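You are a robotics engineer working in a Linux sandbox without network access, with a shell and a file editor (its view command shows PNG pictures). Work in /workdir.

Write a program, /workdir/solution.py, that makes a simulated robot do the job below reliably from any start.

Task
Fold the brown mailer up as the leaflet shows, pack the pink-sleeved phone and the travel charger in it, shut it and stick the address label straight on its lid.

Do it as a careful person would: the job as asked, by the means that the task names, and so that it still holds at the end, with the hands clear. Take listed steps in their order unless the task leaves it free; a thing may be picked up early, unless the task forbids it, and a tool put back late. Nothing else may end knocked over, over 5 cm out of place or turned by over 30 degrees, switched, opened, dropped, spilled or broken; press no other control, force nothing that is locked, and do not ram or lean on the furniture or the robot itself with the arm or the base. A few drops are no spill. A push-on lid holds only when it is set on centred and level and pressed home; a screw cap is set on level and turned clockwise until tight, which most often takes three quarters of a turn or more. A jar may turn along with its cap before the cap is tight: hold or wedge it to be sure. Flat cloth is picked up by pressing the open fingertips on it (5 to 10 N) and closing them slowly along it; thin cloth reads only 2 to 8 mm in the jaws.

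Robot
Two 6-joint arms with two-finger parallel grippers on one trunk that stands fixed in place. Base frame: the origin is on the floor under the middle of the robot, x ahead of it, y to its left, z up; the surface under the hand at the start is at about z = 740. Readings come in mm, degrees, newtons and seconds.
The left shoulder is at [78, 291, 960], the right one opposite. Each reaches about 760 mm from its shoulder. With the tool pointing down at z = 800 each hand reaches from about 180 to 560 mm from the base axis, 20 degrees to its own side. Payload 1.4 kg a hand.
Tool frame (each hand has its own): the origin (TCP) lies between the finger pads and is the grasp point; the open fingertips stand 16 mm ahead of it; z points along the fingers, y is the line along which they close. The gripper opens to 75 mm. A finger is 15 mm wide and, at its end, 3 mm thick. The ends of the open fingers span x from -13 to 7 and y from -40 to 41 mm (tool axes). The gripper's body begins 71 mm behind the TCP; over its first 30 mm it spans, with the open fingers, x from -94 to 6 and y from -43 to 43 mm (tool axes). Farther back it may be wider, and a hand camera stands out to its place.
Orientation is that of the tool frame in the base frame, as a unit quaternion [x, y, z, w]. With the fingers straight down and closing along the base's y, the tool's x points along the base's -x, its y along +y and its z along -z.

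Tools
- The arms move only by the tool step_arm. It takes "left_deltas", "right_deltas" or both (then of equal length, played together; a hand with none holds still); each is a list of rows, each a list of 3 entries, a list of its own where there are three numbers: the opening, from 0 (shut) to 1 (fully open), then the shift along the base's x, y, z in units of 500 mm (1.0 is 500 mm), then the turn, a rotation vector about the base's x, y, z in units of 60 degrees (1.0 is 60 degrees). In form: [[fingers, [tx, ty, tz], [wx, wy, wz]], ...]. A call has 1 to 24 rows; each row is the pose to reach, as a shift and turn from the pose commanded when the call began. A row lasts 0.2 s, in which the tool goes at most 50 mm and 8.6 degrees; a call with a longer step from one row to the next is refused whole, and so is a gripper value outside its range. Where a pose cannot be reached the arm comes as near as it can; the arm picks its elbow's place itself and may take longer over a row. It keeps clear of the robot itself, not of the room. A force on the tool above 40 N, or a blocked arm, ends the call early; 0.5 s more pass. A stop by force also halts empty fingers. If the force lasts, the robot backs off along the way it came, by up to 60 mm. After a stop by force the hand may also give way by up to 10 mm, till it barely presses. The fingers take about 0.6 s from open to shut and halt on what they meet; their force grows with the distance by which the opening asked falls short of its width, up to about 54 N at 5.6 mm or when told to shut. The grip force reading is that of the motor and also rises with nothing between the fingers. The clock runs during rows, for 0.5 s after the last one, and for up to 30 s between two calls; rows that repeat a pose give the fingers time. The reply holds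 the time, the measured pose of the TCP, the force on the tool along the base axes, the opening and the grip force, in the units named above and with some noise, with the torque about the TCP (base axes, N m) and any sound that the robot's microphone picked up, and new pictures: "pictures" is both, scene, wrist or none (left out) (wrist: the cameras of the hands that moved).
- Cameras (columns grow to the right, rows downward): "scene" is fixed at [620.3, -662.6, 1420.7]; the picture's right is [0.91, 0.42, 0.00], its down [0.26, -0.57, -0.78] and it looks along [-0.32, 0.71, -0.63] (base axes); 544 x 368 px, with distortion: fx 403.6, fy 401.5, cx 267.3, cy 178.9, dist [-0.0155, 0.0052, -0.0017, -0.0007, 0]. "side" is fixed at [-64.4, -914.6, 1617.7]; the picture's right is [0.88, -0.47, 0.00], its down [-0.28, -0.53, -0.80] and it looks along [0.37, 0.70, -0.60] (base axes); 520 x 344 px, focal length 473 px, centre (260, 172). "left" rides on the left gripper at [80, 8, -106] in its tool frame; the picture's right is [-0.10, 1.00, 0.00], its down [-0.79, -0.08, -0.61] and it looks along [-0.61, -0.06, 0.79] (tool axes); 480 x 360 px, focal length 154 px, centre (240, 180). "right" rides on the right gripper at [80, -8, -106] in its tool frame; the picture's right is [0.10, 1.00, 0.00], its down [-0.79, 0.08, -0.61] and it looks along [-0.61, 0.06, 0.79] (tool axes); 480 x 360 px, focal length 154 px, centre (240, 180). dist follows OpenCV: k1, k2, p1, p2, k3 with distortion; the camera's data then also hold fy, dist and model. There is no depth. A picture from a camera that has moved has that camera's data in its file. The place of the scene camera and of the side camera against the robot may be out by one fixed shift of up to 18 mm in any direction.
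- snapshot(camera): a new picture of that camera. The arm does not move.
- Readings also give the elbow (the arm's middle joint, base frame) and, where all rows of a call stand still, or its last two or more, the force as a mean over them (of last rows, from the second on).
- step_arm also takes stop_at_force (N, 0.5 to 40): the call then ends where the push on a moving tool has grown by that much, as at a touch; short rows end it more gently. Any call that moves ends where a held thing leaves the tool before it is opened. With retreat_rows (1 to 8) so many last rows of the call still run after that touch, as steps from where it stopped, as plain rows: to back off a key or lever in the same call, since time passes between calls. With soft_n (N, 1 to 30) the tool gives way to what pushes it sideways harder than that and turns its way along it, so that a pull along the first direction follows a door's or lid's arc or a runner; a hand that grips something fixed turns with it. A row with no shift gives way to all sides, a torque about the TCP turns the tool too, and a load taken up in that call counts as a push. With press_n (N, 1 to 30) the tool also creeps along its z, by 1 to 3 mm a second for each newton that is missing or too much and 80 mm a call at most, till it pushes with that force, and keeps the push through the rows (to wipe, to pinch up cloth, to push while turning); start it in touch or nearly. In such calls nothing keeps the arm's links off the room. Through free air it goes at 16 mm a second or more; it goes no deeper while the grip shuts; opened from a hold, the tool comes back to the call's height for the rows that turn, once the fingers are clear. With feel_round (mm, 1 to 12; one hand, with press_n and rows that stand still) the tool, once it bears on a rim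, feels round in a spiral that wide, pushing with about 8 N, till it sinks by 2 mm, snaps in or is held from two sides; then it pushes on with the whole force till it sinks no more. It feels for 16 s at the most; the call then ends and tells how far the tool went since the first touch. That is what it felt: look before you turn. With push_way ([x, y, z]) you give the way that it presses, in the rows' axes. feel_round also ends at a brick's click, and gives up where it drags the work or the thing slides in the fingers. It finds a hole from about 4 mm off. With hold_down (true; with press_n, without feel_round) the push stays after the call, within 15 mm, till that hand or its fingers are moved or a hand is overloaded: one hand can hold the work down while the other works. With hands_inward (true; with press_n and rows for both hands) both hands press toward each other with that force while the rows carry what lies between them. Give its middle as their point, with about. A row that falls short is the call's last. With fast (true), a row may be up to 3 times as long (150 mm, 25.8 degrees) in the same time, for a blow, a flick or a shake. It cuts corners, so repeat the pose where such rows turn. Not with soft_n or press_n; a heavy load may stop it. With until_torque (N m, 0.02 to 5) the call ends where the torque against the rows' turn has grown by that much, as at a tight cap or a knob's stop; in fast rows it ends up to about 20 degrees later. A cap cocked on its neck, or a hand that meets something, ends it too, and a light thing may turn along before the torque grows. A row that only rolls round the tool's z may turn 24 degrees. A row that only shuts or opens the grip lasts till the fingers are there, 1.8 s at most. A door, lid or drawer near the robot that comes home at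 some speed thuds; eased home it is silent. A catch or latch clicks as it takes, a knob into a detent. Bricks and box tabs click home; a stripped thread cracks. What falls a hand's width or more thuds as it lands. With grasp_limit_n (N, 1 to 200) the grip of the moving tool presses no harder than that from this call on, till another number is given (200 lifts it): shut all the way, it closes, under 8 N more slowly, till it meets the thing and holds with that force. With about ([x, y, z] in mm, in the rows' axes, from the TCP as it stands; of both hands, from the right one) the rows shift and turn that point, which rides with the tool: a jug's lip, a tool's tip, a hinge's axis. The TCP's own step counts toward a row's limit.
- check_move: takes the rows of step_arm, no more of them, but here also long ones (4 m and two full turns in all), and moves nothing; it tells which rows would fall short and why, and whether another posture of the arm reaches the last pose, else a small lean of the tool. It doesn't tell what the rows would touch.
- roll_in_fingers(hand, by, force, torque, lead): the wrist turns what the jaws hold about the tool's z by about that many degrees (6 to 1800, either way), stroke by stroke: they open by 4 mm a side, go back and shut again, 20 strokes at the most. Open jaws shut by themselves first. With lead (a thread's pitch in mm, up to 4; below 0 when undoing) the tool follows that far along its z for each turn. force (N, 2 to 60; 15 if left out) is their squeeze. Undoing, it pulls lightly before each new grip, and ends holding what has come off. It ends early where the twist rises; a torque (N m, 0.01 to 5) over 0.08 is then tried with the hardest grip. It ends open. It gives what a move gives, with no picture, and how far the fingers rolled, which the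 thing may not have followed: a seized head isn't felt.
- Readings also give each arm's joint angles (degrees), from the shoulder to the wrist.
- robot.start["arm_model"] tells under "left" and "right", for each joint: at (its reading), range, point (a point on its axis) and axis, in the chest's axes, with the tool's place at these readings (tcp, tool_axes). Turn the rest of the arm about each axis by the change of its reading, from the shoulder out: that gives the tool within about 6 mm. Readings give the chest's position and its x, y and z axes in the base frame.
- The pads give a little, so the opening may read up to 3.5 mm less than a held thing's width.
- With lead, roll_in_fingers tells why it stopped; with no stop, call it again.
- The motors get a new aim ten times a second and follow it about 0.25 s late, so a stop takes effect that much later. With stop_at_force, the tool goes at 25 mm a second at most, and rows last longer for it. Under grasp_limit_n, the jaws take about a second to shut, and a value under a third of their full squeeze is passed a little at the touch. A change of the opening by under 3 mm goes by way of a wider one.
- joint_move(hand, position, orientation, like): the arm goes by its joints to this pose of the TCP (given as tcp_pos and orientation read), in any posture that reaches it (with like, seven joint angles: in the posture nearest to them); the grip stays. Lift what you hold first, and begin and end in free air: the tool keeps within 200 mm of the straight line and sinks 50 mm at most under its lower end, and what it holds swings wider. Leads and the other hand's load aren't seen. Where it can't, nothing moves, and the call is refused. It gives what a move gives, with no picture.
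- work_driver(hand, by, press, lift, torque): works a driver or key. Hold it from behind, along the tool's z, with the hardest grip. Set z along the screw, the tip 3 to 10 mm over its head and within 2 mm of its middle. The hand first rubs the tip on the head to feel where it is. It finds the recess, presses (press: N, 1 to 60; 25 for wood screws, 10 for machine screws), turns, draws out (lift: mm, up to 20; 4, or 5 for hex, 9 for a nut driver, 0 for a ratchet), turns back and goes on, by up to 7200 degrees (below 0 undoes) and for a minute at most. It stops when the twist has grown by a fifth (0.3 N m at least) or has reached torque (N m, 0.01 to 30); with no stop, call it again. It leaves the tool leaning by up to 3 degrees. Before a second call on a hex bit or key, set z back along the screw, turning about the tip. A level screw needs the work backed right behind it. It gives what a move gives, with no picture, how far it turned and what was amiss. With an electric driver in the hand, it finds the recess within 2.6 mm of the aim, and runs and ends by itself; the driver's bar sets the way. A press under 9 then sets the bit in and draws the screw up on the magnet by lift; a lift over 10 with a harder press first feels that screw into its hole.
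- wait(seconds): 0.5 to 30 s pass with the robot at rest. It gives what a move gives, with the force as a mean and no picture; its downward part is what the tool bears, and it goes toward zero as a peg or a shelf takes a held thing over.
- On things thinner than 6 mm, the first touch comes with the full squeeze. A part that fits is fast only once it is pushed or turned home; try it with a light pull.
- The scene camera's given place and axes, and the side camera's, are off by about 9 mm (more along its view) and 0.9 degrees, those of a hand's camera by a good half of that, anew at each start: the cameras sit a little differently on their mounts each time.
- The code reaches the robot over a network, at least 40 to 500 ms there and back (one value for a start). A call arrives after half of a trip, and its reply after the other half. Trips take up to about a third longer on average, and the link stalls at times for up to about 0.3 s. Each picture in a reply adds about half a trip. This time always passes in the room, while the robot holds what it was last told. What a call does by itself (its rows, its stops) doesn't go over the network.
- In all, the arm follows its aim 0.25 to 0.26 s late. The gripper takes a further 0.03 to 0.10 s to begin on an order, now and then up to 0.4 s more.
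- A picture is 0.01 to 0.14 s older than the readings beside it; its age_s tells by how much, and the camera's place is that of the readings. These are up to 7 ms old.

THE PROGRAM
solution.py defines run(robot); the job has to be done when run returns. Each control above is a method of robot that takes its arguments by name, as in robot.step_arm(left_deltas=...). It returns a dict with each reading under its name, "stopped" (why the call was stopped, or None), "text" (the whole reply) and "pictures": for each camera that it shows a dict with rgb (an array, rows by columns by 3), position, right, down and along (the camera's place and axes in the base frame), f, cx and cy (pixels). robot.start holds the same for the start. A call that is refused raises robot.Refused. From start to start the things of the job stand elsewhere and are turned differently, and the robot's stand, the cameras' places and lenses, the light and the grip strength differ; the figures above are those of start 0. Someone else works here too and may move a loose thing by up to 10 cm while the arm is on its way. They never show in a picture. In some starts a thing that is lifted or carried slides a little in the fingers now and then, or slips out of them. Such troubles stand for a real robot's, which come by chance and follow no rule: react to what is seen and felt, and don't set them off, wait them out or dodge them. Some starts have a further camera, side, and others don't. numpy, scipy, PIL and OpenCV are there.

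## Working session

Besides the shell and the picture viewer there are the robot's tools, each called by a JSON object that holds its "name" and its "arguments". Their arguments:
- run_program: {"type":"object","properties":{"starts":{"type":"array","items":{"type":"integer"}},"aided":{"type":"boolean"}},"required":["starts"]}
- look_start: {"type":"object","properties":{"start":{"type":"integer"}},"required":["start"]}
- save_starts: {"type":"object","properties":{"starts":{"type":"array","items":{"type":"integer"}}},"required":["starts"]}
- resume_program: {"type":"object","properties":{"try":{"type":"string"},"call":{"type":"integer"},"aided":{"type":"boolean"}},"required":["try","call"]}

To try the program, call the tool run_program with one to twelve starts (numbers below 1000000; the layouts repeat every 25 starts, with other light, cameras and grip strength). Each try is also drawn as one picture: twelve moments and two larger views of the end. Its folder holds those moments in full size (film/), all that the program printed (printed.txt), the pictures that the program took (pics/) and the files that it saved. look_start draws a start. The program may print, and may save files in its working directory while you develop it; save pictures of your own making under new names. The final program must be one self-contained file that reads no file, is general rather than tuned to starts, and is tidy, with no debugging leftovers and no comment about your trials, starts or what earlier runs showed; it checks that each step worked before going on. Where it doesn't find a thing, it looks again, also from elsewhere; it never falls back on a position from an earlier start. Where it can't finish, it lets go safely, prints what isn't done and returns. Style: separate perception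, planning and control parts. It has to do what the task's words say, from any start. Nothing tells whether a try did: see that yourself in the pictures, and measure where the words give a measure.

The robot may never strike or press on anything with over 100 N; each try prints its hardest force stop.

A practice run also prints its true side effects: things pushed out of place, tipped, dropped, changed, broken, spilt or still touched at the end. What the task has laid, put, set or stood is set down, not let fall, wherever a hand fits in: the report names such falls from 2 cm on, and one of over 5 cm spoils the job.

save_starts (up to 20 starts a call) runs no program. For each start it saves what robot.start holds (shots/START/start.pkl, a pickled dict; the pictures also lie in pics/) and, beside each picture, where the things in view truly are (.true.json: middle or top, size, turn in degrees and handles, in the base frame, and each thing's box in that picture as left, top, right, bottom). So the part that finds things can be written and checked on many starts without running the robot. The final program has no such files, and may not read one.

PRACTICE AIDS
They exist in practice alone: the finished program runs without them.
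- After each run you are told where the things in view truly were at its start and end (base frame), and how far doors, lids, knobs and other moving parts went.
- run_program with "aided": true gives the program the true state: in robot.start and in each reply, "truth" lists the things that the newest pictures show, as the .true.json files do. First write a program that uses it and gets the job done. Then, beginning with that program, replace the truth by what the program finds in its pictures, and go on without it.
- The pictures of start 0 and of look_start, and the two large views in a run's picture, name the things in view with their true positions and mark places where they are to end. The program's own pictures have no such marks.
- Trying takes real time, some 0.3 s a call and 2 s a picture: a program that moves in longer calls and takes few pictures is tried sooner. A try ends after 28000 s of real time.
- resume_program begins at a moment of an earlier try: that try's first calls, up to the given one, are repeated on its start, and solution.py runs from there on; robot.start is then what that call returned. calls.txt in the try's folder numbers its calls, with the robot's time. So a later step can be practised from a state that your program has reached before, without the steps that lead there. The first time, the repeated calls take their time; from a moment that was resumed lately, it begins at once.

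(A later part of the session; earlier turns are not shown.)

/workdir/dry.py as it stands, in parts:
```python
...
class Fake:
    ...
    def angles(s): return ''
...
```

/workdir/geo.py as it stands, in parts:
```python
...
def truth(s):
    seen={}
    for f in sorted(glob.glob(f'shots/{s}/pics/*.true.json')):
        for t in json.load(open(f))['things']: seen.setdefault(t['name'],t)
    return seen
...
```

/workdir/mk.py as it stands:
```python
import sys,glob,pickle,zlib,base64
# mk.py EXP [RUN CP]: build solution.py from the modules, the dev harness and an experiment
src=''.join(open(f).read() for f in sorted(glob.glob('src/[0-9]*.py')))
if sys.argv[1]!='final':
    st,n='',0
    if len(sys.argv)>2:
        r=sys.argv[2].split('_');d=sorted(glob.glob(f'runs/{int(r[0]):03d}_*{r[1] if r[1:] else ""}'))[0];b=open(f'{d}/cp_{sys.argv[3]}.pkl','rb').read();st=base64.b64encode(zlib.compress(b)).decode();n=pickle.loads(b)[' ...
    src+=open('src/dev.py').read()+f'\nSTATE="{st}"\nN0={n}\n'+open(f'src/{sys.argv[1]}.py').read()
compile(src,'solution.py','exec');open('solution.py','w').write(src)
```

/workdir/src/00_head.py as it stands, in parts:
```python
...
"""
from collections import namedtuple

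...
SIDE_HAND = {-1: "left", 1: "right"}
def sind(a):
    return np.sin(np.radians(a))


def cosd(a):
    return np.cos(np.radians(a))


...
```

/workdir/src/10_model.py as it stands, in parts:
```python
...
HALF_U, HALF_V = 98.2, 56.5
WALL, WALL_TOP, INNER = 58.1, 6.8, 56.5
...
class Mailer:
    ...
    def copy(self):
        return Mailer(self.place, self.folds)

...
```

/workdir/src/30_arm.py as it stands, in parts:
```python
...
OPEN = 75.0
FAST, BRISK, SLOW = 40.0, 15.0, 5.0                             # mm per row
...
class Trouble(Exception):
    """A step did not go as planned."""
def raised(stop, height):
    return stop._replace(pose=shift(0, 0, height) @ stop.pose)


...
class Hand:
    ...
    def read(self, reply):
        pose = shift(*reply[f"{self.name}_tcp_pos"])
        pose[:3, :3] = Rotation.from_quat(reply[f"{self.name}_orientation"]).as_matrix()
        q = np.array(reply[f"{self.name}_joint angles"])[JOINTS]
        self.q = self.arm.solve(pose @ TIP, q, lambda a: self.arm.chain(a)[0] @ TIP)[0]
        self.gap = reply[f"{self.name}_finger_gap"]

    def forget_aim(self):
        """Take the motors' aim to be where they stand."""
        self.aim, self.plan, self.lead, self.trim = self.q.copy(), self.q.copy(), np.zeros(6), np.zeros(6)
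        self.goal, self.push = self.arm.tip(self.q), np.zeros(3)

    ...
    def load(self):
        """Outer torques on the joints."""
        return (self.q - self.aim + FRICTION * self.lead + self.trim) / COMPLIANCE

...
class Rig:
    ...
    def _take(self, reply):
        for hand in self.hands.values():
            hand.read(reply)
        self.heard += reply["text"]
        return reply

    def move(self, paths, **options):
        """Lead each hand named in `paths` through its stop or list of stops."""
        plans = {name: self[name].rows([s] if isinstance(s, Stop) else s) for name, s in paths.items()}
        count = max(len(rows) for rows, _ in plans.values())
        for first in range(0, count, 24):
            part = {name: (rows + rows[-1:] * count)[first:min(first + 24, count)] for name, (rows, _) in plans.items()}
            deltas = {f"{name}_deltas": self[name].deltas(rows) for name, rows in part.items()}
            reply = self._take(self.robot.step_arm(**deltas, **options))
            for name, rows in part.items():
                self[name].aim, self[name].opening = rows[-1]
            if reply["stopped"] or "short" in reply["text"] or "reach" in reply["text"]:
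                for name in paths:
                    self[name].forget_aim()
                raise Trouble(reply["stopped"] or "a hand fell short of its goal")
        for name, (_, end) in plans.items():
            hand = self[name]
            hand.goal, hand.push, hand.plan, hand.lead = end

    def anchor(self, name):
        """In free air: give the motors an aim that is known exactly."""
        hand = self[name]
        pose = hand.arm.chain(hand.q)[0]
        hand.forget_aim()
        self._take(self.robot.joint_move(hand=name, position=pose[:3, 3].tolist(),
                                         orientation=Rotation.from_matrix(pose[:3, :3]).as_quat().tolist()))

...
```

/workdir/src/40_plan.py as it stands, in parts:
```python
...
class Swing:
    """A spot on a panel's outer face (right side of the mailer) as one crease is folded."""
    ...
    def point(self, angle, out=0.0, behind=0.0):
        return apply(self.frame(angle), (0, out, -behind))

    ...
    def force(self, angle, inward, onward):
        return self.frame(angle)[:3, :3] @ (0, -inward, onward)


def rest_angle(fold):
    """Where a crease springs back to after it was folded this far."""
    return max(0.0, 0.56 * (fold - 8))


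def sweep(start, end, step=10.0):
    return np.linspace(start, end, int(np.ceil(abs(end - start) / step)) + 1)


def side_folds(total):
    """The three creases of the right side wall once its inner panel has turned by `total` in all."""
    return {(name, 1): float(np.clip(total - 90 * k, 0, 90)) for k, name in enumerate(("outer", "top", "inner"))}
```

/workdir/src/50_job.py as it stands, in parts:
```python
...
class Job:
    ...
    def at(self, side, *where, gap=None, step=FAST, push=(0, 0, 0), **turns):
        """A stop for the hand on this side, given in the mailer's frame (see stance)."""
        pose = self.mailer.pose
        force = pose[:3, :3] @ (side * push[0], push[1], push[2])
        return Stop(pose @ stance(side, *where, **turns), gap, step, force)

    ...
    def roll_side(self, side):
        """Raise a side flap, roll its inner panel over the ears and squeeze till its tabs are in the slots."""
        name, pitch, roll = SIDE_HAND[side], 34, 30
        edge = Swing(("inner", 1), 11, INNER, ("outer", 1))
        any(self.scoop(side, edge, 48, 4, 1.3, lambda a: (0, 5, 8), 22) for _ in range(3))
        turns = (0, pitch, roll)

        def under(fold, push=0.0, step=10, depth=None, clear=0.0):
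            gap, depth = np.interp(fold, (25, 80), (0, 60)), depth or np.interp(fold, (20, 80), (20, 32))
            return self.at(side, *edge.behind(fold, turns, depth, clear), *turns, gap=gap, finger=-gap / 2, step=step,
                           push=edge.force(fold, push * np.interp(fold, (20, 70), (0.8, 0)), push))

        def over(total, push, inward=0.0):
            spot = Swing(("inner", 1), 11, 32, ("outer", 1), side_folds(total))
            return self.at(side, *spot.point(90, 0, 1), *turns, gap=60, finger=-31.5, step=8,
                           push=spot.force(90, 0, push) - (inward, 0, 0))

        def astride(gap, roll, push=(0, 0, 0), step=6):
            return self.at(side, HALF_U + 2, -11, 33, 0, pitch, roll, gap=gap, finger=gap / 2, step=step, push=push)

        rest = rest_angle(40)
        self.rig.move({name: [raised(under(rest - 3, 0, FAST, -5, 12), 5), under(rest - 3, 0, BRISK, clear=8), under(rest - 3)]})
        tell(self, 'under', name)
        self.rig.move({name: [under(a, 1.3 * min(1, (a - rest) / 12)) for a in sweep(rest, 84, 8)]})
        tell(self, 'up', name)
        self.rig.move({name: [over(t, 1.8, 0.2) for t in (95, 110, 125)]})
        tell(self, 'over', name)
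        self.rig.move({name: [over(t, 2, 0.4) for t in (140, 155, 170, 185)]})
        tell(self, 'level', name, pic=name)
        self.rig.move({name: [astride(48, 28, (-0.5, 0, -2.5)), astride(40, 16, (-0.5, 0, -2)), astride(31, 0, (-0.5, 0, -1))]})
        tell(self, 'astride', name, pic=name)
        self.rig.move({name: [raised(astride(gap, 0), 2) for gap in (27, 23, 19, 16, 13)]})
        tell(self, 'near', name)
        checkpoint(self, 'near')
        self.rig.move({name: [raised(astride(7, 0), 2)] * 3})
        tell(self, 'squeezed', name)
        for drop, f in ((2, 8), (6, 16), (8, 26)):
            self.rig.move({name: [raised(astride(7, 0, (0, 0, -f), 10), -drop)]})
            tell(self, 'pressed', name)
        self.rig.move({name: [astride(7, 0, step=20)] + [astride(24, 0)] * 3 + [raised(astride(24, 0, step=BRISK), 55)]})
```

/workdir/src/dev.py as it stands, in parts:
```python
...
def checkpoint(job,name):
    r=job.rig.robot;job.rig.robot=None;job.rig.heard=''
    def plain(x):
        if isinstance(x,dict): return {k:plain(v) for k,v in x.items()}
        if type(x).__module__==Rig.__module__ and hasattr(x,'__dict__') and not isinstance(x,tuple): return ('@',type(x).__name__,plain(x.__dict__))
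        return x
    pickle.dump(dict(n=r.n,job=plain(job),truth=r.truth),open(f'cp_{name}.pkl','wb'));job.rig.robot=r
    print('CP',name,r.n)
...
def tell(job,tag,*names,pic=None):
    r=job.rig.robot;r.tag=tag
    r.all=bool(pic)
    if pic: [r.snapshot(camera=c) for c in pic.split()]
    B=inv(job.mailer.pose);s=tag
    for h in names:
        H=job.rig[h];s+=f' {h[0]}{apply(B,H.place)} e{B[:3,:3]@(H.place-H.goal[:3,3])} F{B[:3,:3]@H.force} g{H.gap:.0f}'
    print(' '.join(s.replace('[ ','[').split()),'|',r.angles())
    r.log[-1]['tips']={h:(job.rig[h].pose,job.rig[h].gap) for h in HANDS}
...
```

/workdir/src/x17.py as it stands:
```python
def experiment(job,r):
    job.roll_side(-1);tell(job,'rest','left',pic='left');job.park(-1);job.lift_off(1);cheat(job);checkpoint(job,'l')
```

```bash
cd /workdir && cat runs/053_start2/printed.txt && ls runs/053_start2/pics runs/053_start2/film && python3 -c "
import pickle
l=pickle.load(open('runs/053_start2/log.pkl','rb'))
for e in l[-8:]:
    t=e['o'].get('truth')
    if t:
        for x in t: print(x)
        break
"
```

```text
pinch r[46. -61.9 45.4] e[1. -2.2 -2.1] F[0.3 -0. 1.5] g2 | 360,-36,742 -88 t0 fw=90 rfe=88 lfe=88 bw=85 rbe=91
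CP h 192
edge l[-195.4 -12.4 3.5] e[1.9 -1.2 0.9] F[3.9 0.4 -3.1] g44 | 410,-31,741 -89 t0 fw=84 lbe=90
lifted l[-149.5 -11.9 92.9] e[9.3 -0.6 -0.2] F[1.9 -0. -0.4] g44 | liw=11 lwt=12 low=40
under l[-209.9 -2.3 12.7] e[-1.4 0.3 -1.5] F[-0.2 -0.3 1.7] g0 | liw=1 lwt=1 low=15
up l[-135.5 13.3 83.6] e[4. -1.2 1.3] F[0. -0.4 1.7] g60 | liw=6 lwt=7 low=80
over l[-102. -1.1 82.2] e[3.3 1.1 2.4] F[1.2 0.1 -1.6] g60 | lfe=91 liw=13 lwt=22 low=90
level l[-83.1 -1.7 47.7] e[3.4 0.5 1.4] F[-1.1 -0.8 -1.2] g60 | fw=84 rfe=88 lfe=90 bw=84 liw=11 rbe=91 lwt=81 low=90 lbe=90
astride l[-82.9 -9.1 34.8] e[1.8 1.9 1.8] F[0.5 0.3 -2.2] g34 | fw=84 rfe=88 lfe=90 bw=85 liw=50 rbe=91 lwt=92 low=90 lbe=90
near l[-91.8 -8.4 35.6] e[1.9 2.6 0.6] F[-0.6 -1.3 1.4] g14 | liw=88 lwt=78
CP near 210
squeezed l[-95.8 -8. 36.4] e[0.9 3. 1.4] F[-0.2 -0.8 0.9] g9 | liw=111 lwt=69
pressed l[-94.6 -7. 37. ] e[2.1 4. 6. ] F[0.1 0.3 -9.1] g9 | 
pressed l[-93.8 -7.1 37.7] e[2.9 3.9 10.7] F[ 0.7 2.1 -19.9] g9 | 
pressed l[-95.3 -8.7 33.5] e[1.4 2.3 8.5] F[ 0.6 1.9 -29.8] g9 | 
rest l[-87.9 -8.5 89. ] e[0.3 2.5 1. ] F[0.3 0.1 -0.4] g24 | fw=84 rfe=88 lfe=89 bw=85 liw=65 rbe=91 lwt=51 low=52 lbe=89
CP l 218
calls 218 real 69
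runs/053_start2/film:
00_422s.png
01_422s.png
02_445s.png
03_445s.png
04_445s.png
05_471s.png
06_471s.png
07_498s.png
08_498s.png
09_498s.png
10_504s.png
11_504s.png

runs/053_start2/pics:
233_right.json
233_right.png
256_left.json
256_left.png
258_left.json
258_left.png
266_left.json
266_left.png
{'name': 'brown mailer', 'centre': [410.0, -31.0, 741.0], 'size': [196.0, 113.0, 3.0], 'yaw': -89.0, 'tilt': 0, 'foot_top_z': [740.0, 743.0], 'n': 211}
{'name': 'pink-sleeved phone', 'centre': [289.0, 353.0, 748.0], 'size': [132.0, 57.0, 17.0], 'yaw': 93.0, 'tilt': 0, 'foot_top_z': [740.0, 757.0], 'n': 211}
{'name': 'brown mailer inside', 'top': [414.0, -31.0, 743.0], 'size': [152.0, 86.0], 'yaw': -89.0, 'n': 211}
{'name': 'travel charger', 'centre': [466.0, 368.0, 749.0], 'size': [56.0, 38.0, 19.0], 'yaw': -29.0, 'tilt': 0, 'foot_top_z': [740.0, 759.0], 'n': 211}
{'name': 'address label', 'centre': [326.0, -352.0, 815.0], 'size': [60.0, 80.0, 0.0], 'yaw': -87.0, 'tilt': 0, 'foot_top_z': [814.0, 816.0], 'n': 211}
{'name': 'brown mailer left wall top', 'centre': [409.0, 64.0, 801.0], 'moves': 'turns', 'axis': [1.0, 0.01, 0.0], 'pivot': [409.0, 67.0, 800.0], 'now': 68.8, 'shut_open': [90.0, 0.0], 'n': 211}
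{'name': 'brown mailer left inner wall', 'centre': [409.0, 61.0, 773.0], 'handles': [[409.0, 61.0, 753.0]], 'moves': 'turns', 'axis': [1.0, 0.01, 0.0], 'pivot': [409.0, 61.0, 802.0], 'now': 111.2, 'shut_open': [90.0, 0.0], 'n': 211}
{'name': 'brown mailer left outer wall', 'centre': [409.0, 67.0, 771.0], 'moves': 'turns', 'axis': [1.0, 0.01, 0.0], 'pivot': [409.0, 67.0, 741.0], 'now': 90.0, 'shut_open': [90.0, 0.0], 'n': 211}
{'name': 'brown mailer left front ear', 'centre': [375.0, 63.0, 771.0], 'handles': [[395.0, 64.0, 769.0]], 'moves': 'turns', 'axis': [0.1, 0.0, -1.0], 'pivot': [350.0, 63.0, 771.0], 'now': 89.6, 'shut_open': [90.0, 0.0], 'n': 211}
{'name': 'brown mailer right front ear', 'centre': [377.0, -128.0, 771.0], 'handles': [[397.0, -128.0, 769.0]], 'moves': 'turns', 'axis': [-0.1, 0.0, 1.0], 'pivot': [352.0, -127.0, 771.0], 'now': 87.9, 'shut_open': [90.0, 0.0], 'n': 211}
{'name': 'brown mailer left back ear', 'centre': [443.0, 64.0, 771.0], 'handles': [[424.0, 64.0, 769.0]], 'moves': 'turns', 'axis': [0.09, 0.0, 1.0], 'pivot': [468.0, 64.0, 771.0], 'now': 89.6, 'shut_open': [90.0, 0.0], 'n': 211}
{'name': 'brown mailer front wall', 'centre': [351.0, -32.0, 770.0], 'moves': 'turns', 'axis': [-0.01, 1.0, 0.0], 'pivot': [354.0, -32.0, 741.0], 'now': 84.4, 'shut_open': [90.0, 0.0], 'n': 211}
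{'name': 'brown mailer right back ear', 'centre': [445.0, -125.0, 771.0], 'handles': [[425.0, -125.0, 769.0]], 'moves': 'turns', 'axis': [-0.09, 0.0, -1.0], 'pivot': [470.0, -126.0, 771.0], 'now': 91.2, 'shut_open': [90.0, 0.0], 'n': 211}
{'name': 'brown mailer right outer wall', 'centre': [411.0, -159.0, 742.0], 'moves': 'turns', 'axis': [-1.0, -0.01, 0.0], 'pivot': [411.0, -130.0, 741.0], 'now': 0.1, 'shut_open': [90.0, 0.0], 'n': 211}
{'name': 'brown mailer back wall', 'centre': [469.0, -31.0, 771.0], 'moves': 'turns', 'axis': [0.01, -1.0, 0.0], 'pivot': [467.0, -31.0, 742.0], 'now': 84.6, 'shut_open': [90.0, 0.0], 'n': 211}
{'name': 'brown mailer left lid wing', 'centre': [475.0, 78.0, 855.0], 'handles': [[476.0, 97.0, 867.0]], 'moves': 'turns', 'axis': [0.08, 0.0, 1.0], 'pivot': [475.0, 56.0, 852.0], 'now': -0.4, 'shut_open': [90.0, 0.0], 'n': 211}
```

View /workdir/v/leaflet.png

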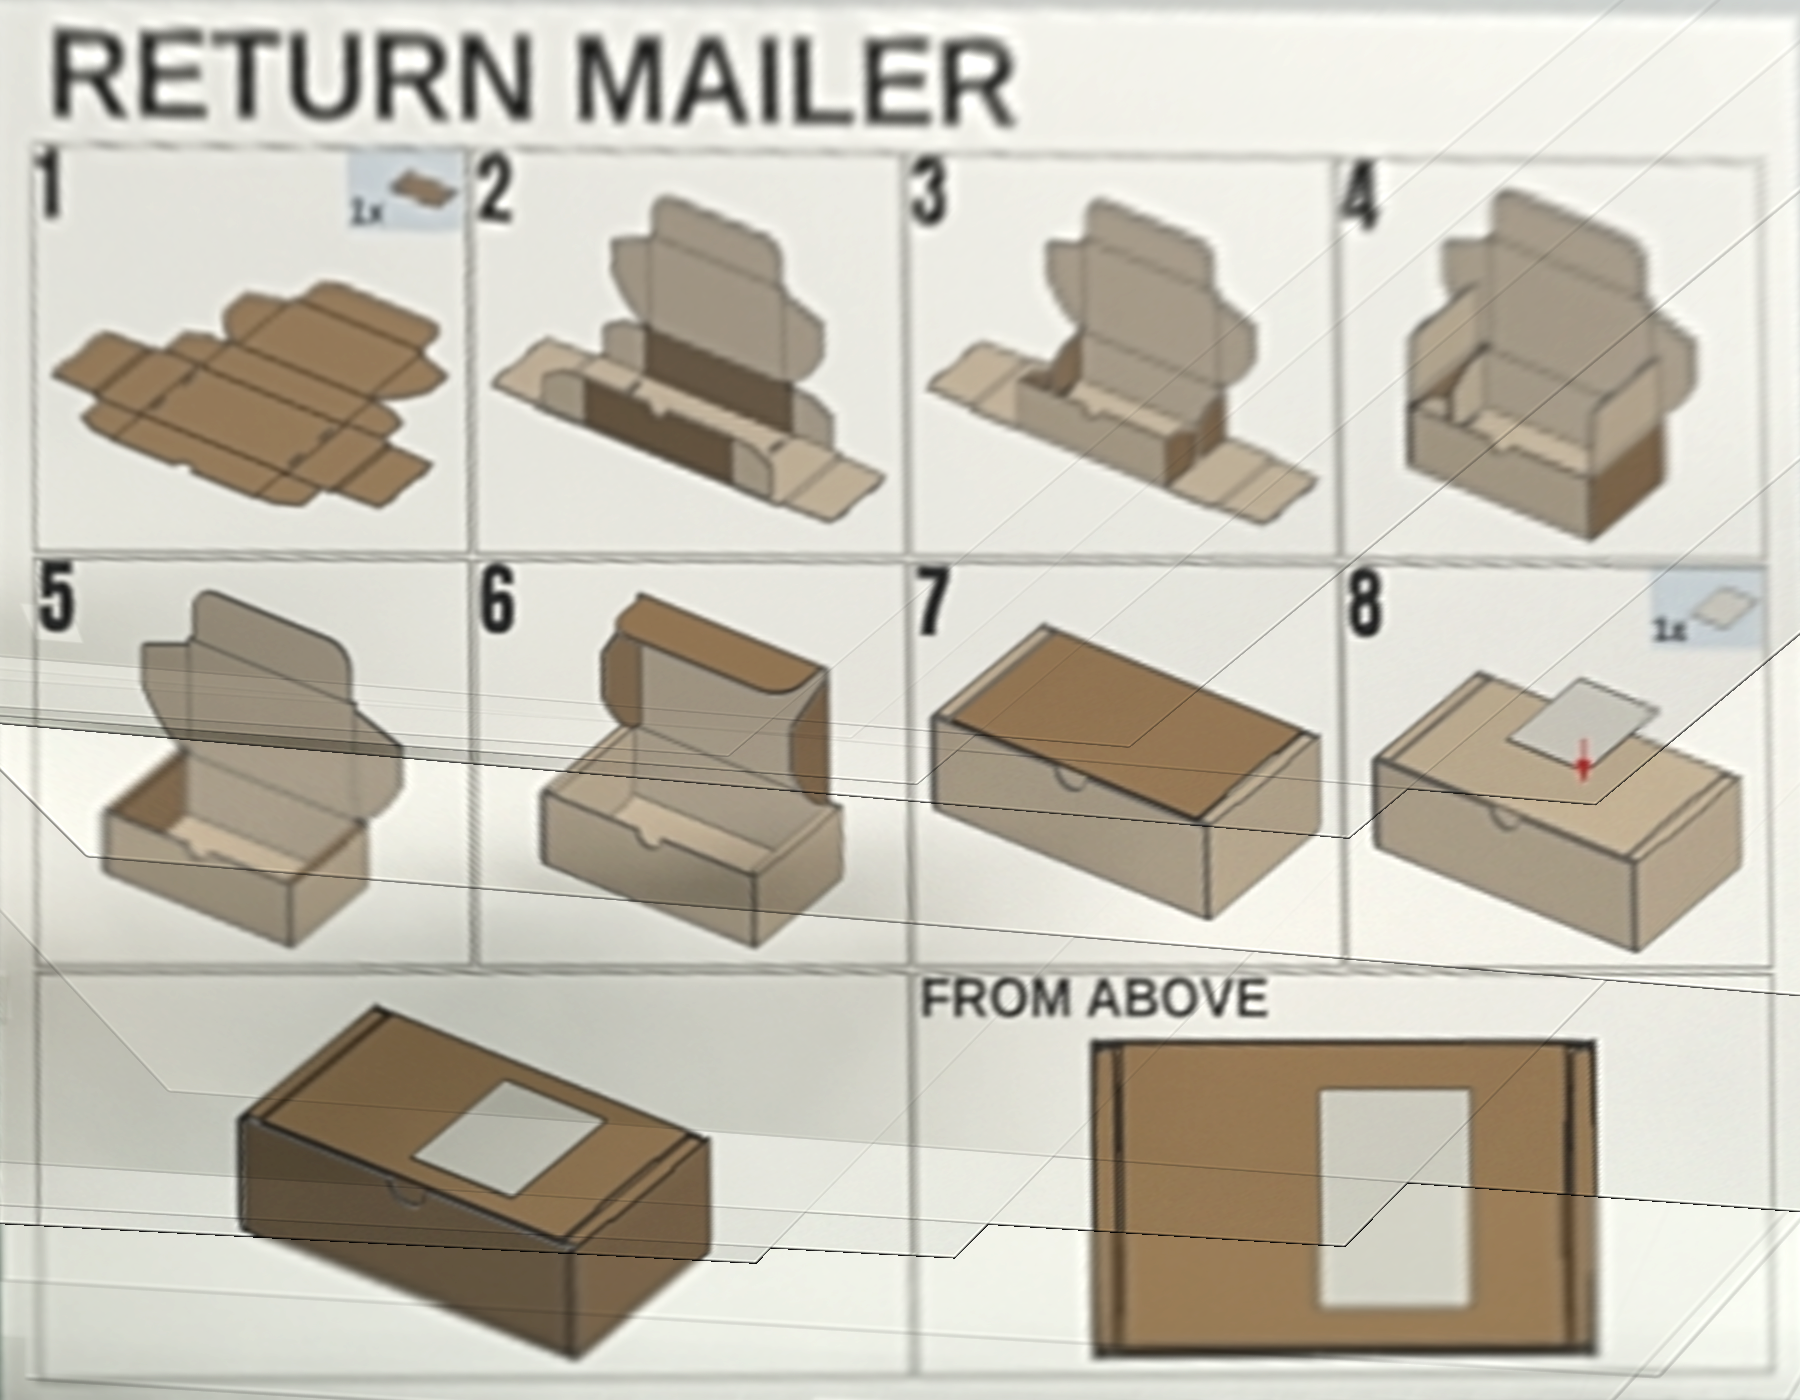

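```bash
cd /workdir && python3 -c "
import pickle,glob,numpy as np
for d in sorted(glob.glob('runs/05[0-3]*'))+sorted(glob.glob('runs/049*')):
    print(d)
    l=pickle.load(open(d+'/log.pkl','rb'))
    for i,e in enumerate(l):
        t={x['name']:x for x in e['o'].get('truth') or []}
        g=lambda n:t.get('brown mailer '+n,{}).get('now',np.nan)
        o,p,q=g('left outer wall'),g('left wall top'),g('left inner wall')
        if o+p+q>200:
            r=np.radians
            u=98.2+58.1*np.cos(r(o))+6.8*np.cos(r(o+p));z=1.5+58.1*np.sin(r(o))+6.8*np.sin(r(o+p));a=r(o+p+q)
            print('  ',e['n'],e['f'],e['tag'],o,p,q,'tab u %.2f z %.2f low %.2f'%(u+59*np.cos(a),z+59*np.sin(a),z+59*np.sin(a)-1.5*abs(np.cos(a))),'fw',g('front wall'),g('back wall'),'ears',g('left front ear'),g('left back ear'),'gap',e['o'].get('left_finger_gap'),e['o'].get('left_grip_force'))
"
```

```text
runs/050_start2
runs/051_start2
   206 step_arm level 90.5 89.2 50.3 tab u 52.97 z 14.44 low 13.47 fw 84.2 84.1 ears 90.8 91.9 gap 29.5 1.6
   207 snapshot astride 89.8 89.4 45.0 tab u 49.31 z 18.56 low 17.49 fw 84.2 84.2 ears 89.6 89.9 gap None None
   208 step_arm astride 90.5 79.4 86.6 tab u 77.23 z 3.42 low 3.07 fw 84.2 84.5 ears 90.9 91.0 gap 14.4 16.9
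   209 step_arm near 90.0 68.7 111.3 tab u 91.86 z 3.07 low 3.07 fw 84.1 84.4 ears 89.6 89.6 gap 8.5 29.7
   210 snapshot squeezed 90.0 68.7 111.3 tab u 91.86 z 3.07 low 3.07 fw 84.1 84.4 ears 89.6 89.6 gap None None
runs/052_start2
   206 step_arm level 90.5 90.5 49.7 tab u 53.52 z 13.82 low 12.87 fw 84.3 84.4 ears 90.5 91.7 gap 30.4 0.2
   207 snapshot astride 90.4 90.4 50.2 tab u 53.87 z 13.65 low 12.71 fw 84.3 84.4 ears 90.5 91.7 gap None None
   208 step_arm astride 90.7 80.3 85.1 tab u 76.60 z 3.39 low 3.03 fw 84.2 84.5 ears 93.3 93.4 gap 15.4 30.0
   209 step_arm near 90.6 72.7 97.8 tab u 81.95 z 3.26 low 3.03 fw 84.2 84.5 ears 92.6 92.7 gap 12.6 35.2
   210 snapshot squeezed 90.6 72.6 98.0 tab u 82.06 z 3.26 low 3.03 fw 84.2 84.5 ears 92.6 92.7 gap None None
   211 step_arm squeezed 90.6 72.1 98.9 tab u 82.48 z 3.25 low 3.03 fw 84.2 84.5 ears 92.5 92.6 gap 12.6 33.6
   212 snapshot squeezed 90.6 72.0 99.2 tab u 82.69 z 3.23 low 3.02 fw 84.2 84.5 ears 92.5 92.6 gap None None
   213 step_arm squeezed 90.6 70.0 103.3 tab u 84.91 z 3.19 low 3.03 fw 84.1 84.5 ears 92.1 92.1 gap 11.5 33.2
runs/053_start2
   208 step_arm level 90.1 91.0 45.2 tab u 50.54 z 16.81 low 15.78 fw 84.4 84.5 ears 89.7 89.6 gap 33.6 1.0
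   209 snapshot astride 90.4 91.6 50.5 tab u 55.08 z 12.55 low 11.64 fw 84.4 84.6 ears 90.3 90.1 gap None None
   210 step_arm astride 90.5 78.5 88.1 tab u 77.85 z 3.38 low 3.05 fw 84.4 84.6 ears 91.0 91.1 gap 14.4 16.4
   211 step_arm near 90.0 68.8 111.2 tab u 91.86 z 3.06 low 3.06 fw 84.4 84.6 ears 89.6 89.6 gap 8.9 35.9
   212 step_arm squeezed 90.0 68.9 111.1 tab u 91.86 z 3.05 low 3.05 fw 84.4 84.6 ears 89.6 89.6 gap 8.9 35.9
   213 step_arm pressed 90.0 69.0 111.0 tab u 91.85 z 3.04 low 3.04 fw 84.3 84.6 ears 89.6 89.6 gap 8.8 36.5
   214 step_arm pressed 90.1 69.1 110.9 tab u 91.84 z 3.01 low 3.01 fw 84.3 84.6 ears 89.6 89.6 gap 8.9 36.7
runs/049_start2
```

```bash
cd /workdir
python3 - <<'E'
import re
s=open('src/50_job.py').read()
a=s.index("        def over(total, push, inward=0.0):")
s=s[:a]+'''        def over(total, push, inward=0.0):
            spot = Swing(("inner", 1), 11, np.interp(total, (90, 120), (38, 45)), ("outer", 1), side_folds(total))
            return self.at(side, *spot.point(90, 0, 1), *turns, gap=OPEN, finger=-OPEN / 2 - 1.5, step=8,
                           push=spot.force(90, 0, push) - (inward, 0, 0))

        def astride(total, rise=0.0, squeeze=0.0, push=(0, 0, 0), step=6):
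            u, v, z = Swing(("inner", 1), 11, 45, ("outer", 1), side_folds(total)).point(90)
            roll = np.interp(total, (185, 225, 255), (30, 0, -3))
            gap = (HALF_U + 2 - u) / cosd(roll) + max(0, -sind(roll)) * (WALL - z) + np.interp(total, (185, 225), (8, 0))
            gap = min(gap, OPEN)
            return self.at(side, u, v, z + rise, 0, pitch, roll, gap=gap - squeeze, finger=-gap / 2, step=step, push=push)

        rest = rest_angle(40)
        self.rig.move({name: [raised(under(rest - 3, 0, FAST, -5, 12), 5), under(rest - 3, 0, BRISK, clear=8), under(rest - 3)]})
        self.rig.move({name: [under(a, 1.3 * min(1, (a - rest) / 12)) for a in sweep(rest, 84, 8)]})
        tell(self, 'up', name)
        self.rig.move({name: [over(t, 1.5, 0.2) for t in (95, 110, 125)]})
        tell(self, 'over', name)
        self.rig.move({name: [over(t, 1.6, 0.4) for t in (140, 155, 170, 185)]})
        tell(self, 'level', name)
        self.rig.move({name: [astride(t, push=(-0.5, 0, -f)) for t, f in ((195, 1.8), (205, 1.6), (215, 1.4), (225, 1.2))]})
        tell(self, 'astride', name)
        self.rig.move({name: [astride(t, push=(-0.5, 0, -f)) for t, f in ((235, 0.8), (245, 0.3), (252, 0))]})
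        tell(self, 'near', name)
        checkpoint(self, 'near')
        self.rig.move({name: [astride(t, 2.5 * (t - 252) / 12) for t in (256, 260, 264)]})
        tell(self, 'nearer', name)
        self.rig.move({name: [astride(t, 2.5) for t in np.linspace(264, 268, 8)]})
        tell(self, 'slow', name)
        self.rig.move({name: [astride(270, 2.5 - 4 * k, 3.5 * k - 1) for k in np.linspace(0, 1, 16)]})
        tell(self, 'squeezed', name)
        self.rig.move({name: [astride(270, -1.5, -6 * k) for k in np.linspace(0, 1, 12)]})
        tell(self, 'eased', name)
        self.rig.move({name: [astride(270, 0, -14)] * 3 + [raised(astride(270, 0, -14, step=BRISK), 65)]})
'''
s=s.replace("np.interp(fold, (25, 80), (0, 60)), depth or np.interp(fold, (20, 80), (20, 32))","np.interp(fold, (25, 80), (0, OPEN)), depth or np.interp(fold, (20, 80), (20, 24))")
open('src/50_job.py','w').write(s)
d=open('src/dev.py').read()
d=d.replace("    print(' '.join(s.replace('[ ','[').split()),'|',r.angles())","""    x=''
    for sd in ('left','right'):
        o,p,q=[r.truth.get(f'brown mailer {sd} {n}',{}).get('now',0) for n in ('outer wall','wall top','inner wall')]
        if o+p+q>230 and names and names[0]==sd and getattr(job,'tabs',0): x+=' TAB u%.2f z%.2f'%(98.2+58.1*cosd(o)+6.8*cosd(o+p)+59*cosd(o+p+q),1.5+58.1*sind(o)+6.8*sind(o+p)+59*sind(o+p+q))
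    print(' '.join(s.replace('[ ','[').split()),'|',r.angles()+x)""")
open('src/dev.py','w').write(d)
E
sed -i 's/^    job.roll_side/    job.tabs=1;job.roll_side/' src/x17.py; python3 mk.py x17 53 h && python3 dry.py
```

```text
resume 053_start2 192
dry ok
```

{"name": "resume_program", "arguments": {"try": "053_start2", "call": 192, "aided": true}}

```text
start 2: the program ran to its end; ended at 488 s after 17 calls; force stops 0; side effects: post box is still touched; post box left side is still touched; post box left inner is still touched; picture: runs/054_start2/film.png
truly, at the start (base frame, mm): brown mailer middle [395.0, -31.0, 741.0], turned -90.0 degrees; pink-sleeved phone middle [289.0, 353.0, 748.0], turned 93.0 degrees; brown mailer inside top [399.0, -31.0, 743.0], turned -90.0 degrees; travel charger middle [466.0, 368.0, 749.0], turned -29.0 degrees; address label middle [326.0, -352.0, 815.0], turned -87.0 degrees; brown mailer front wall middle [310.0, -31.0, 741.0], turned to 0.0 degrees (shut 90.0, open 0.0); brown mailer right front ear middle [311.0, -151.0, 741.0], turned to -0.0 degrees (shut 90.0, open 0.0); brown mailer right outer wall middle [396.0, -159.0, 741.0], turned to -0.0 degrees (shut 90.0, open 0.0); brown mailer right wall top middle [396.0, -191.0, 741.0], turned to 0.0 degrees (shut 90.0, open 0.0); brown mailer left front ear middle [311.0, 88.0, 741.0], turned to -0.0 degrees (shut 90.0, open 0.0); brown mailer right inner wall middle [396.0, -223.0, 741.0], turned to 0.0 degrees (shut 90.0, open 0.0); brown mailer back wall middle [481.0, -31.0, 741.0], turned to -0.0 degrees (shut 90.0, open 0.0); brown mailer left inner wall middle [395.0, 161.0, 741.0], turned to 0.0 degrees (shut 90.0, open 0.0);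 brown mailer right back ear middle [480.0, -151.0, 741.0], turned to 0.0 degrees (shut 90.0, open 0.0); brown mailer left wall top middle [395.0, 129.0, 741.0], turned to 0.0 degrees (shut 90.0, open 0.0); brown mailer left outer wall middle [395.0, 96.0, 741.0], turned to -0.0 degrees (shut 90.0, open 0.0)
truly, at the end (base frame, mm): brown mailer middle [410.0, -31.0, 741.0], turned -90.0 degrees; pink-sleeved phone middle [289.0, 353.0, 748.0], turned 93.0 degrees; brown mailer inside top [414.0, -31.0, 743.0], turned -90.0 degrees; travel charger middle [466.0, 368.0, 749.0], turned -29.0 degrees; address label middle [326.0, -352.0, 815.0], turned -87.0 degrees; brown mailer left inner wall middle [410.0, 56.0, 774.0], turned to 98.0 degrees (shut 90.0, open 0.0); brown mailer left outer wall middle [409.0, 68.0, 771.0], turned to 89.1 degrees (shut 90.0, open 0.0); brown mailer left wall top middle [410.0, 65.0, 801.0], turned to 72.0 degrees (shut 90.0, open 0.0); brown mailer left front ear middle [375.0, 64.0, 771.0], turned to 89.4 degrees (shut 90.0, open 0.0); brown mailer left back ear middle [444.0, 64.0, 771.0], turned to 89.4 degrees (shut 90.0, open 0.0); brown mailer right front ear middle [377.0, -127.0, 771.0], turned to 87.9 degrees (shut 90.0, open 0.0); brown mailer front wall middle [351.0, -32.0, 770.0], turned to 84.4 degrees (shut 90.0, open 0.0); brown mailer right back ear middle [445.0, -125.0, 771.0], turned to 91.2 degrees (shut 90.0, open 0.0); brown mailer right outer wall middle [411.0, -159.0, 742.0], turned to 0.1 degrees (shut 90.0, open 0.0); brown mailer back wall middle [470.0, -31.0, 771.0], turned to 84.6 degrees (shut 90.0, open 0.0); brown mailer left lid wing middle [476.0, 78.0, 855.0], turned to -0.4 degrees (shut 90.0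, open 0.0)
truly, parts that move: brown mailer front wall turns from 90 (shut) to 0 (open) degrees: 0 at the start, 0 to 89.6 on the way, 84.4 at the end; brown mailer right front ear turns from 90 (shut) to 0 (open) degrees: -0 at the start, -0 to 87.9 on the way, 87.9 at the end; brown mailer right outer wall turns from 90 (shut) to 0 (open) degrees: -0 at the start, -0 to 0.1 on the way, 0.1 at the end; brown mailer right wall top turns from 90 (shut) to 0 (open) degrees: 0 at the start, 0 to 1.1 on the way, 1 at the end; brown mailer left front ear turns from 90 (shut) to 0 (open) degrees: -0 at the start, -0 to 91.4 on the way, 89.4 at the end; brown mailer right inner wall turns from 90 (shut) to 0 (open) degrees: 0 at the start, 0 to 0 on the way, -0 at the end; brown mailer back wall turns from 90 (shut) to 0 (open) degrees: -0 at the start, -0 to 85.6 on the way, 84.6 at the end; brown mailer left inner wall turns from 90 (shut) to 0 (open) degrees: 0 at the start, 0 to 98.2 on the way, 98 at the end
edge l[-196.8 -15.9 3.5] e[0.5 -4.6 0.9] F[4.1 0.7 -3.2] g44 | 410,-31,741 -89 t0 fw=84 rfe=88 lfe=88 bw=84 rbe=91 lbe=90
lifted l[-150.5 -14.1 91.8] e[8.3 -2.8 -1.3] F[1.9 0.1 -0.2] g44 | liw=11 lwt=12 low=39
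up l[-142.6 10.3 86.5] e[4.2 -2. 0.5] F[0.1 -0.1 1. ] g73 | liw=7 lwt=8 low=78
over l[-104.9 -0.5 85.6] e[-0.6 -0.4 -1.7] F[1.3 -0.1 -0.5] g73 | lfe=91 liw=13 lwt=21 low=90
level l[-79.6 -1.7 40.9] e[0.5 -1.6 -1.1] F[-0.2 -0.2 -1.5] g73 | liw=12 lwt=86
astride l[-78.5 -1.3 33.8] e[0.9 9.7 5. ] F[0.7 -1.5 -1.3] g41 | liw=39 lwt=92
near l[-87.9 -3. 26.7] e[1.2 8.3 8.9] F[1.1 0.3 -2.8] g25 | liw=65 TAB u67.38 z5.46
CP near 208
  #209 step_arm stopped in row 3 (left hand): the held thing left the tool; the commanded pose is now the measured one
Traceback (most recent call last):
  File "solution.py", line 1047, in run
    try: experiment(restore(spy) if STATE else Job(spy),spy)
         ~~~~~~~~~~^^^^^^^^^^^^^^^^^^^^^^^^^^^^^^^^^^^^^^^^^
  File "solution.py", line 1055, in experiment
    job.tabs=1;job.roll_side(-1);tell(job,'rest','left',pic='left');job.park(-1);job.lift_off(1);cheat(job);checkpoint(job,'l')
               ~~~~~~~~~~~~~^^^^
  File "solution.py", line 982, in roll_side
    self.rig.move({name: [astride(t, 2.5 * (t - 252) / 12) for t in (256, 260, 264)]})
    ~~~~~~~~~~~~~^^^^^^^^^^^^^^^^^^^^^^^^^^^^^^^^^^^^^^^^^^^^^^^^^^^^^^^^^^^^^^^^^^^^^
  File "solution.py", line 625, in move
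    raise Trouble(reply["stopped"] or "a hand fell short of its goal")
<run_path>.Trouble: stopped in row 3 (left hand): the held thing left the tool; the commanded pose is now the measured one

calls 209 real 60
```

```bash
cd /workdir && python3 - <<'E'
s=open('src/30_arm.py').read()
a=s.index("    def move(self, paths, **options):");b=s.index("    def anchor(self, name):")
s=s[:a]+'''    def move(self, paths, carrying=False, **options):
        """Lead each hand named in `paths` through its stop or list of stops.

        The robot halts when something leaves the fingers. That is trouble only while carrying.
        """
        plans = {name: self[name].rows([s] if isinstance(s, Stop) else s) for name, s in paths.items()}
        count, first = max(len(rows) for rows, _ in plans.values()), 0
        while first < count:
            part = {name: (rows + rows[-1:] * count)[first:min(first + 24, count)] for name, (rows, _) in plans.items()}
            deltas = {f"{name}_deltas": self[name].deltas(rows) for name, rows in part.items()}
            reply = self._take(self.robot.step_arm(**deltas, **options))
            for name, rows in part.items():
                self[name].aim, self[name].opening = rows[-1]
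            lost = re.search(r"row (\\d+).*held thing left", reply["text"])
            if lost and not carrying:
                for name in paths:
                    self[name].aim = self[name].q.copy()
                first = min(first + int(lost.group(1)), count - 1)
            elif reply["stopped"] or "short" in reply["text"] or "reach" in reply["text"]:
                for name in paths:
                    self[name].forget_aim()
                raise Trouble(reply["stopped"] or "a hand fell short of its goal")
            else:
                first += 24
        for name, (_, end) in plans.items():
            hand = self[name]
            hand.goal, hand.push, hand.plan, hand.lead = end

'''+s[b:]
open('src/30_arm.py','w').write(s)
s=open('src/00_head.py').read().replace("from collections","import re\nfrom collections");open('src/00_head.py','w').write(s)
s=open('src/50_job.py').read()
s=s.replace("name, pitch, roll = SIDE_HAND[side], 34, 30","name, pitch, roll, x = SIDE_HAND[side], 18, 30, 28").replace('Swing(("inner", 1), 11, np.interp','Swing(("inner", 1), x, np.interp').replace('Swing(("inner", 1), 11, 45','Swing(("inner", 1), x, 45')
s=s.replace('''lambda a: (0, 5, 8), 22) for _ in range(3))
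''','''lambda a: (0, 5, 8), 22) for _ in range(3))
        edge = Swing(("inner", 1), x, INNER + 2.5, ("outer", 1))
''')
open('src/50_job.py','w').write(s)
E
python3 mk.py x17 53 h && python3 dry.py; cat clear.py
```

```text
resume 053_start2 192
dry ok
exec(open('/workdir/dv.py').read())
for f in ['30_arm','40_plan']: exec(open(f'/workdir/src/{f}.py').read())
LV=[(0,-7,4,3),(20,-28,4,5.5),(45,-50,4,11),(55,-70,5,22),(62,-100,6,24),(75,-100,6,24)]
def grip(gap):
    out={}
    a=np.array(LV,float)
    for s in (-1,1):
        P=[]
        for z in np.arange(0,75.1,2.5):
            x0,x1,t=[np.interp(z,a[:,0],a[:,k]) for k in (1,2,3)]
            for x in np.linspace(x0,x1,int((x1-x0)/2.5)+2):
                for y in np.linspace(0,t,int(t/3)+2): P.append((x,s*(gap/2+y),-z))
        P=np.array(P);out['tip%+d'%s]=P[P[:,2]>-8];out['f%+d'%s]=P[P[:,2]<=-8]
    g=lambda *r:np.stack(np.meshgrid(*r),-1).reshape(-1,3)
    out['body']=g(np.arange(-105,7,3.),np.arange(-43,44,3.),-np.arange(75,101,3.))
    c=g(np.arange(-32,33,4.),np.arange(-32,33,4.),-np.arange(100,220,4.));out['motor']=c[np.hypot(c[:,0],c[:,1])<33]+(-48,0,0)
    out['cam']=np.vstack([g(*[np.arange(-12,13,3.)]*3)+(83,0,-135),g(np.arange(-20,80,3.),[0],[-135])])
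    return out
def dist(P,name,frame):
    L=apply(inv(frame),P);ol=PANELS[name].outline[:,:2];q=L[:,:2]
    d=np.full(len(q),1e9);ins=np.ones(len(q),bool)
    for a,b in zip(ol,np.roll(ol,-1,0)):
        e=b-a;t=np.clip((q-a)@e/max(e@e,1e-9),0,1);d=np.minimum(d,np.linalg.norm(q-a-t[:,None]*e,axis=1))
    hull=cv2.convexHull(ol.astype(np.float32))[:,0]
    for a,b in zip(hull,np.roll(hull,-1,0)):
        e=b-a;ins&=(e[0]*(q[:,1]-a[1])-e[1]*(q[:,0]-a[0]))>=0
    d[ins]=0
    return np.hypot(d,np.maximum(np.abs(L[:,2])-1.5,0)).min()
def check(pose,gap,folds,show=10):
    M=Mailer((0,0,0),folds);F=M.frames(np.eye(4));res=[]
    for part,P in grip(gap).items():
        P=apply(pose,P)
        if P[:,2].min()<show and 'tip' not in part and part[0]!='f' or P[:,2].min()<0: res.append((P[:,2].min(),part,'table'))
        for n,f in F.items():
            d=dist(P,n,f)
            if d<show: res.append((d,part,n if isinstance(n,str) else '%s%+d'%n))
    return ' '.join(f'{p}/{n}:{d:.0f}' for d,p,n in sorted(res)[:30])
UP={'front':90,'back':90};EARS={**UP,**{(e,s):90 for e in('front_ear','back_ear') for s in(-1,1)}}
BOX={**EARS,**{(e,s):90 for e in('outer','top','inner') for s in(-1,1)}}
_G={}
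def cloud(gap):
    if gap not in _G:
        g=grip(gap);_G[gap]={k:(v if 'tip' in k else v[::5] if k[0]=='f' else v[::11]) for k,v in g.items()}
    return _G[gap]
def margin(pose,gap,folds,names,feeder=None,skip_tip=False):
    F=Mailer((0,0,0),folds).frames(np.eye(4));C=cloud(gap)
    P=apply(pose,np.vstack([v for k,v in C.items() if not(skip_tip and 'tip' in k)]));out={n:dist(P,n,F[n]) for n in names}
    out['table']=apply(pose,np.vstack([C['body'],C['cam'],C['motor']]))[:,2].min()
    if feeder: out['feeder']=np.maximum(feeder-P[:,0],P[:,2]-76).min()
    k=min(out,key=out.get);return out[k],k
def pushed(pose,gap,folds,crease,names,hi=178,lo=-40):
    "largest fold angle at which the gripper touches the named panels, and the touching point (panel frame, gripper frame)"
    P0=np.vstack([v for k,v in grip(gap).items() if k[0] in 'tf']+[cloud(gap)['body']]);P=apply(pose,P0)
    for a in np.arange(hi,lo,-2.):
        F=Mailer((0,0,0),{**folds,crease:a}).frames(np.eye(4))
        for n in names:
            L=apply(inv(F[n]),P);near=np.abs(L[:,2])<2
            hull=cv2.convexHull(PANELS[n].outline[:,:2].astype(np.float32))[:,0]
            for p,q in zip(hull,np.roll(hull,-1,0)):
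                e=q-p;near&=(e[0]*(L[:,1]-p[1])-e[1]*(L[:,0]-p[0]))>=0
            if near.any(): return '%d@%s%s'%(a,L[near].mean(0)[:2].round(),P0[near].mean(0).round())
```

{"name": "resume_program", "arguments": {"try": "053_start2", "call": 192, "aided": true}}

```text
start 2: the program ran to its end; ended at 506 s after 24 calls; force stops 0; side effects: none; picture: runs/055_start2/film.png
truly, at the start (base frame, mm): brown mailer middle [395.0, -31.0, 741.0], turned -90.0 degrees; pink-sleeved phone middle [289.0, 353.0, 748.0], turned 93.0 degrees; brown mailer inside top [399.0, -31.0, 743.0], turned -90.0 degrees; travel charger middle [466.0, 368.0, 749.0], turned -29.0 degrees; address label middle [326.0, -352.0, 815.0], turned -87.0 degrees; brown mailer front wall middle [310.0, -31.0, 741.0], turned to 0.0 degrees (shut 90.0, open 0.0); brown mailer right front ear middle [311.0, -151.0, 741.0], turned to -0.0 degrees (shut 90.0, open 0.0); brown mailer right outer wall middle [396.0, -159.0, 741.0], turned to -0.0 degrees (shut 90.0, open 0.0); brown mailer right wall top middle [396.0, -191.0, 741.0], turned to 0.0 degrees (shut 90.0, open 0.0); brown mailer left front ear middle [311.0, 88.0, 741.0], turned to -0.0 degrees (shut 90.0, open 0.0); brown mailer right inner wall middle [396.0, -223.0, 741.0], turned to 0.0 degrees (shut 90.0, open 0.0); brown mailer back wall middle [481.0, -31.0, 741.0], turned to -0.0 degrees (shut 90.0, open 0.0); brown mailer left inner wall middle [395.0, 161.0, 741.0], turned to 0.0 degrees (shut 90.0, open 0.0); brown mailer right back ear middle [480.0, -151.0, 741.0], turned to 0.0 degrees (shut 90.0, open 0.0); brown mailer left wall top middle [395.0, 129.0, 741.0], turned to 0.0 degrees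 (shut 90.0, open 0.0); brown mailer left outer wall middle [395.0, 96.0, 741.0], turned to -0.0 degrees (shut 90.0, open 0.0)
truly, at the end (base frame, mm): brown mailer middle [410.0, -31.0, 741.0], turned -89.0 degrees; pink-sleeved phone middle [289.0, 353.0, 748.0], turned 93.0 degrees; brown mailer inside top [414.0, -31.0, 743.0], turned -89.0 degrees; travel charger middle [466.0, 368.0, 749.0], turned -29.0 degrees; address label middle [326.0, -352.0, 815.0], turned -87.0 degrees; brown mailer right front ear middle [377.0, -127.0, 772.0], turned to 87.9 degrees (shut 90.0, open 0.0); brown mailer front wall middle [351.0, -32.0, 770.0], turned to 84.3 degrees (shut 90.0, open 0.0); brown mailer right back ear middle [448.0, -125.0, 773.0], turned to 91.2 degrees (shut 90.0, open 0.0); brown mailer lid middle [485.0, -30.0, 853.0], turned to 1.0 degrees (shut 90.0, open 0.0); brown mailer right lid wing middle [486.0, -139.0, 854.0], turned to 0.6 degrees (shut 90.0, open 0.0); brown mailer back wall middle [472.0, -30.0, 770.0], turned to 80.3 degrees (shut 90.0, open 0.0); brown mailer right outer wall middle [412.0, -159.0, 742.0], turned to 0.1 degrees (shut 90.0, open 0.0); brown mailer tuck flap middle [497.0, -30.0, 932.0], turned to 0.9 degrees (shut 90.0, open 0.0); brown mailer right wall top middle [412.0, -191.0, 742.0], turned to 1.0 degrees (shut 90.0, open 0.0); brown mailer left front ear middle [375.0, 63.0, 772.0], turned to 90.4 degrees (shut 90.0, open 0.0); brown mailer left lid wing middle [484.0, 78.0, 854.0], turned to -0.4 degrees (shut 90.0, open 0.0)
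truly, parts that move: brown mailer front wall turns from 90 (shut) to 0 (open) degrees: 0 at the start, 0 to 84.4 on the way, 84.3 at the end; brown mailer right front ear turns from 90 (shut) to 0 (open) degrees: -0 at the start, -0 to 87.9 on the way, 87.9 at the end; brown mailer right outer wall turns from 90 (shut) to 0 (open) degrees: -0 at the start, -0 to 0.1 on the way, 0.1 at the end; brown mailer right wall top turns from 90 (shut) to 0 (open) degrees: 0 at the start, 0 to 1 on the way, 1 at the end; brown mailer left front ear turns from 90 (shut) to 0 (open) degrees: -0 at the start, -0 to 90.6 on the way, 90.4 at the end; brown mailer right inner wall turns from 90 (shut) to 0 (open) degrees: 0 at the start, 0 to 0 on the way, -0 at the end; brown mailer back wall turns from 90 (shut) to 0 (open) degrees: -0 at the start, -0 to 84 on the way, 80.3 at the end; brown mailer left inner wall turns from 90 (shut) to 0 (open) degrees: 0 at the start, -1.1 to 10.4 on the way, -1 at the end
edge l[-198.9 -17.9 2.9] e[-1.6 -6.7 0.4] F[4.4 0.8 -3.3] g44 | 410,-31,741 -89 t0 fw=84 rfe=88 lfe=88 bw=84 rbe=91 lbe=90
lifted l[-140.3 -10.3 93.7] e[18.5 1. 0.7] F[0.3 0. 0. ] g44 | 
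up l[-139.3 -13.9 86.5] e[7.4 1.3 3. ] F[-0.4 -0.1 0.6] g73 | bw=80
over l[-98.9 -23. 85.1] e[5.4 -1.1 0.2] F[-0.2 -0. 0.3] g73 | 
level l[-84.9 -29.6 32. ] e[-4.7 -7.6 -7.6] F[-0.3 -0.1 0.5] g73 | 
astride l[-77. -30.7 25.9] e[2.4 -2.7 -2.9] F[0. 0.3 -0.2] g42 | 
near l[-86.4 -29.3 17.4] e[2.7 -1.1 -0.5] F[0. 0.1 0.4] g26 | lfe=91
CP near 208
nearer l[-94.4 -29.6 16. ] e[-0.6 -1.5 -2. ] F[0.1 0. 0.4] g17 | 
slow l[-96.2 -29.3 17.8] e[-0.8 -1.1 0.3] F[0.1 0.2 -0.4] g14 | 
squeezed l[-98.2 -30.3 10.9] e[-2. -2.2 -2.6] F[0.1 -0.1 0.9] g11 | 
eased l[-99.3 -31.1 9.1] e[-3.1 -3. -4.4] F[0.1 -0.3 1.7] g19 | 
rest l[-95.3 -27.3 79.9] e[0.9 0.8 -0.1] F[-0.1 -0.1 -0.1] g27 | fw=84 rfe=88 lfe=90 bw=80 rbe=91 lbe=90
CP l 216
calls 216 real 71
```

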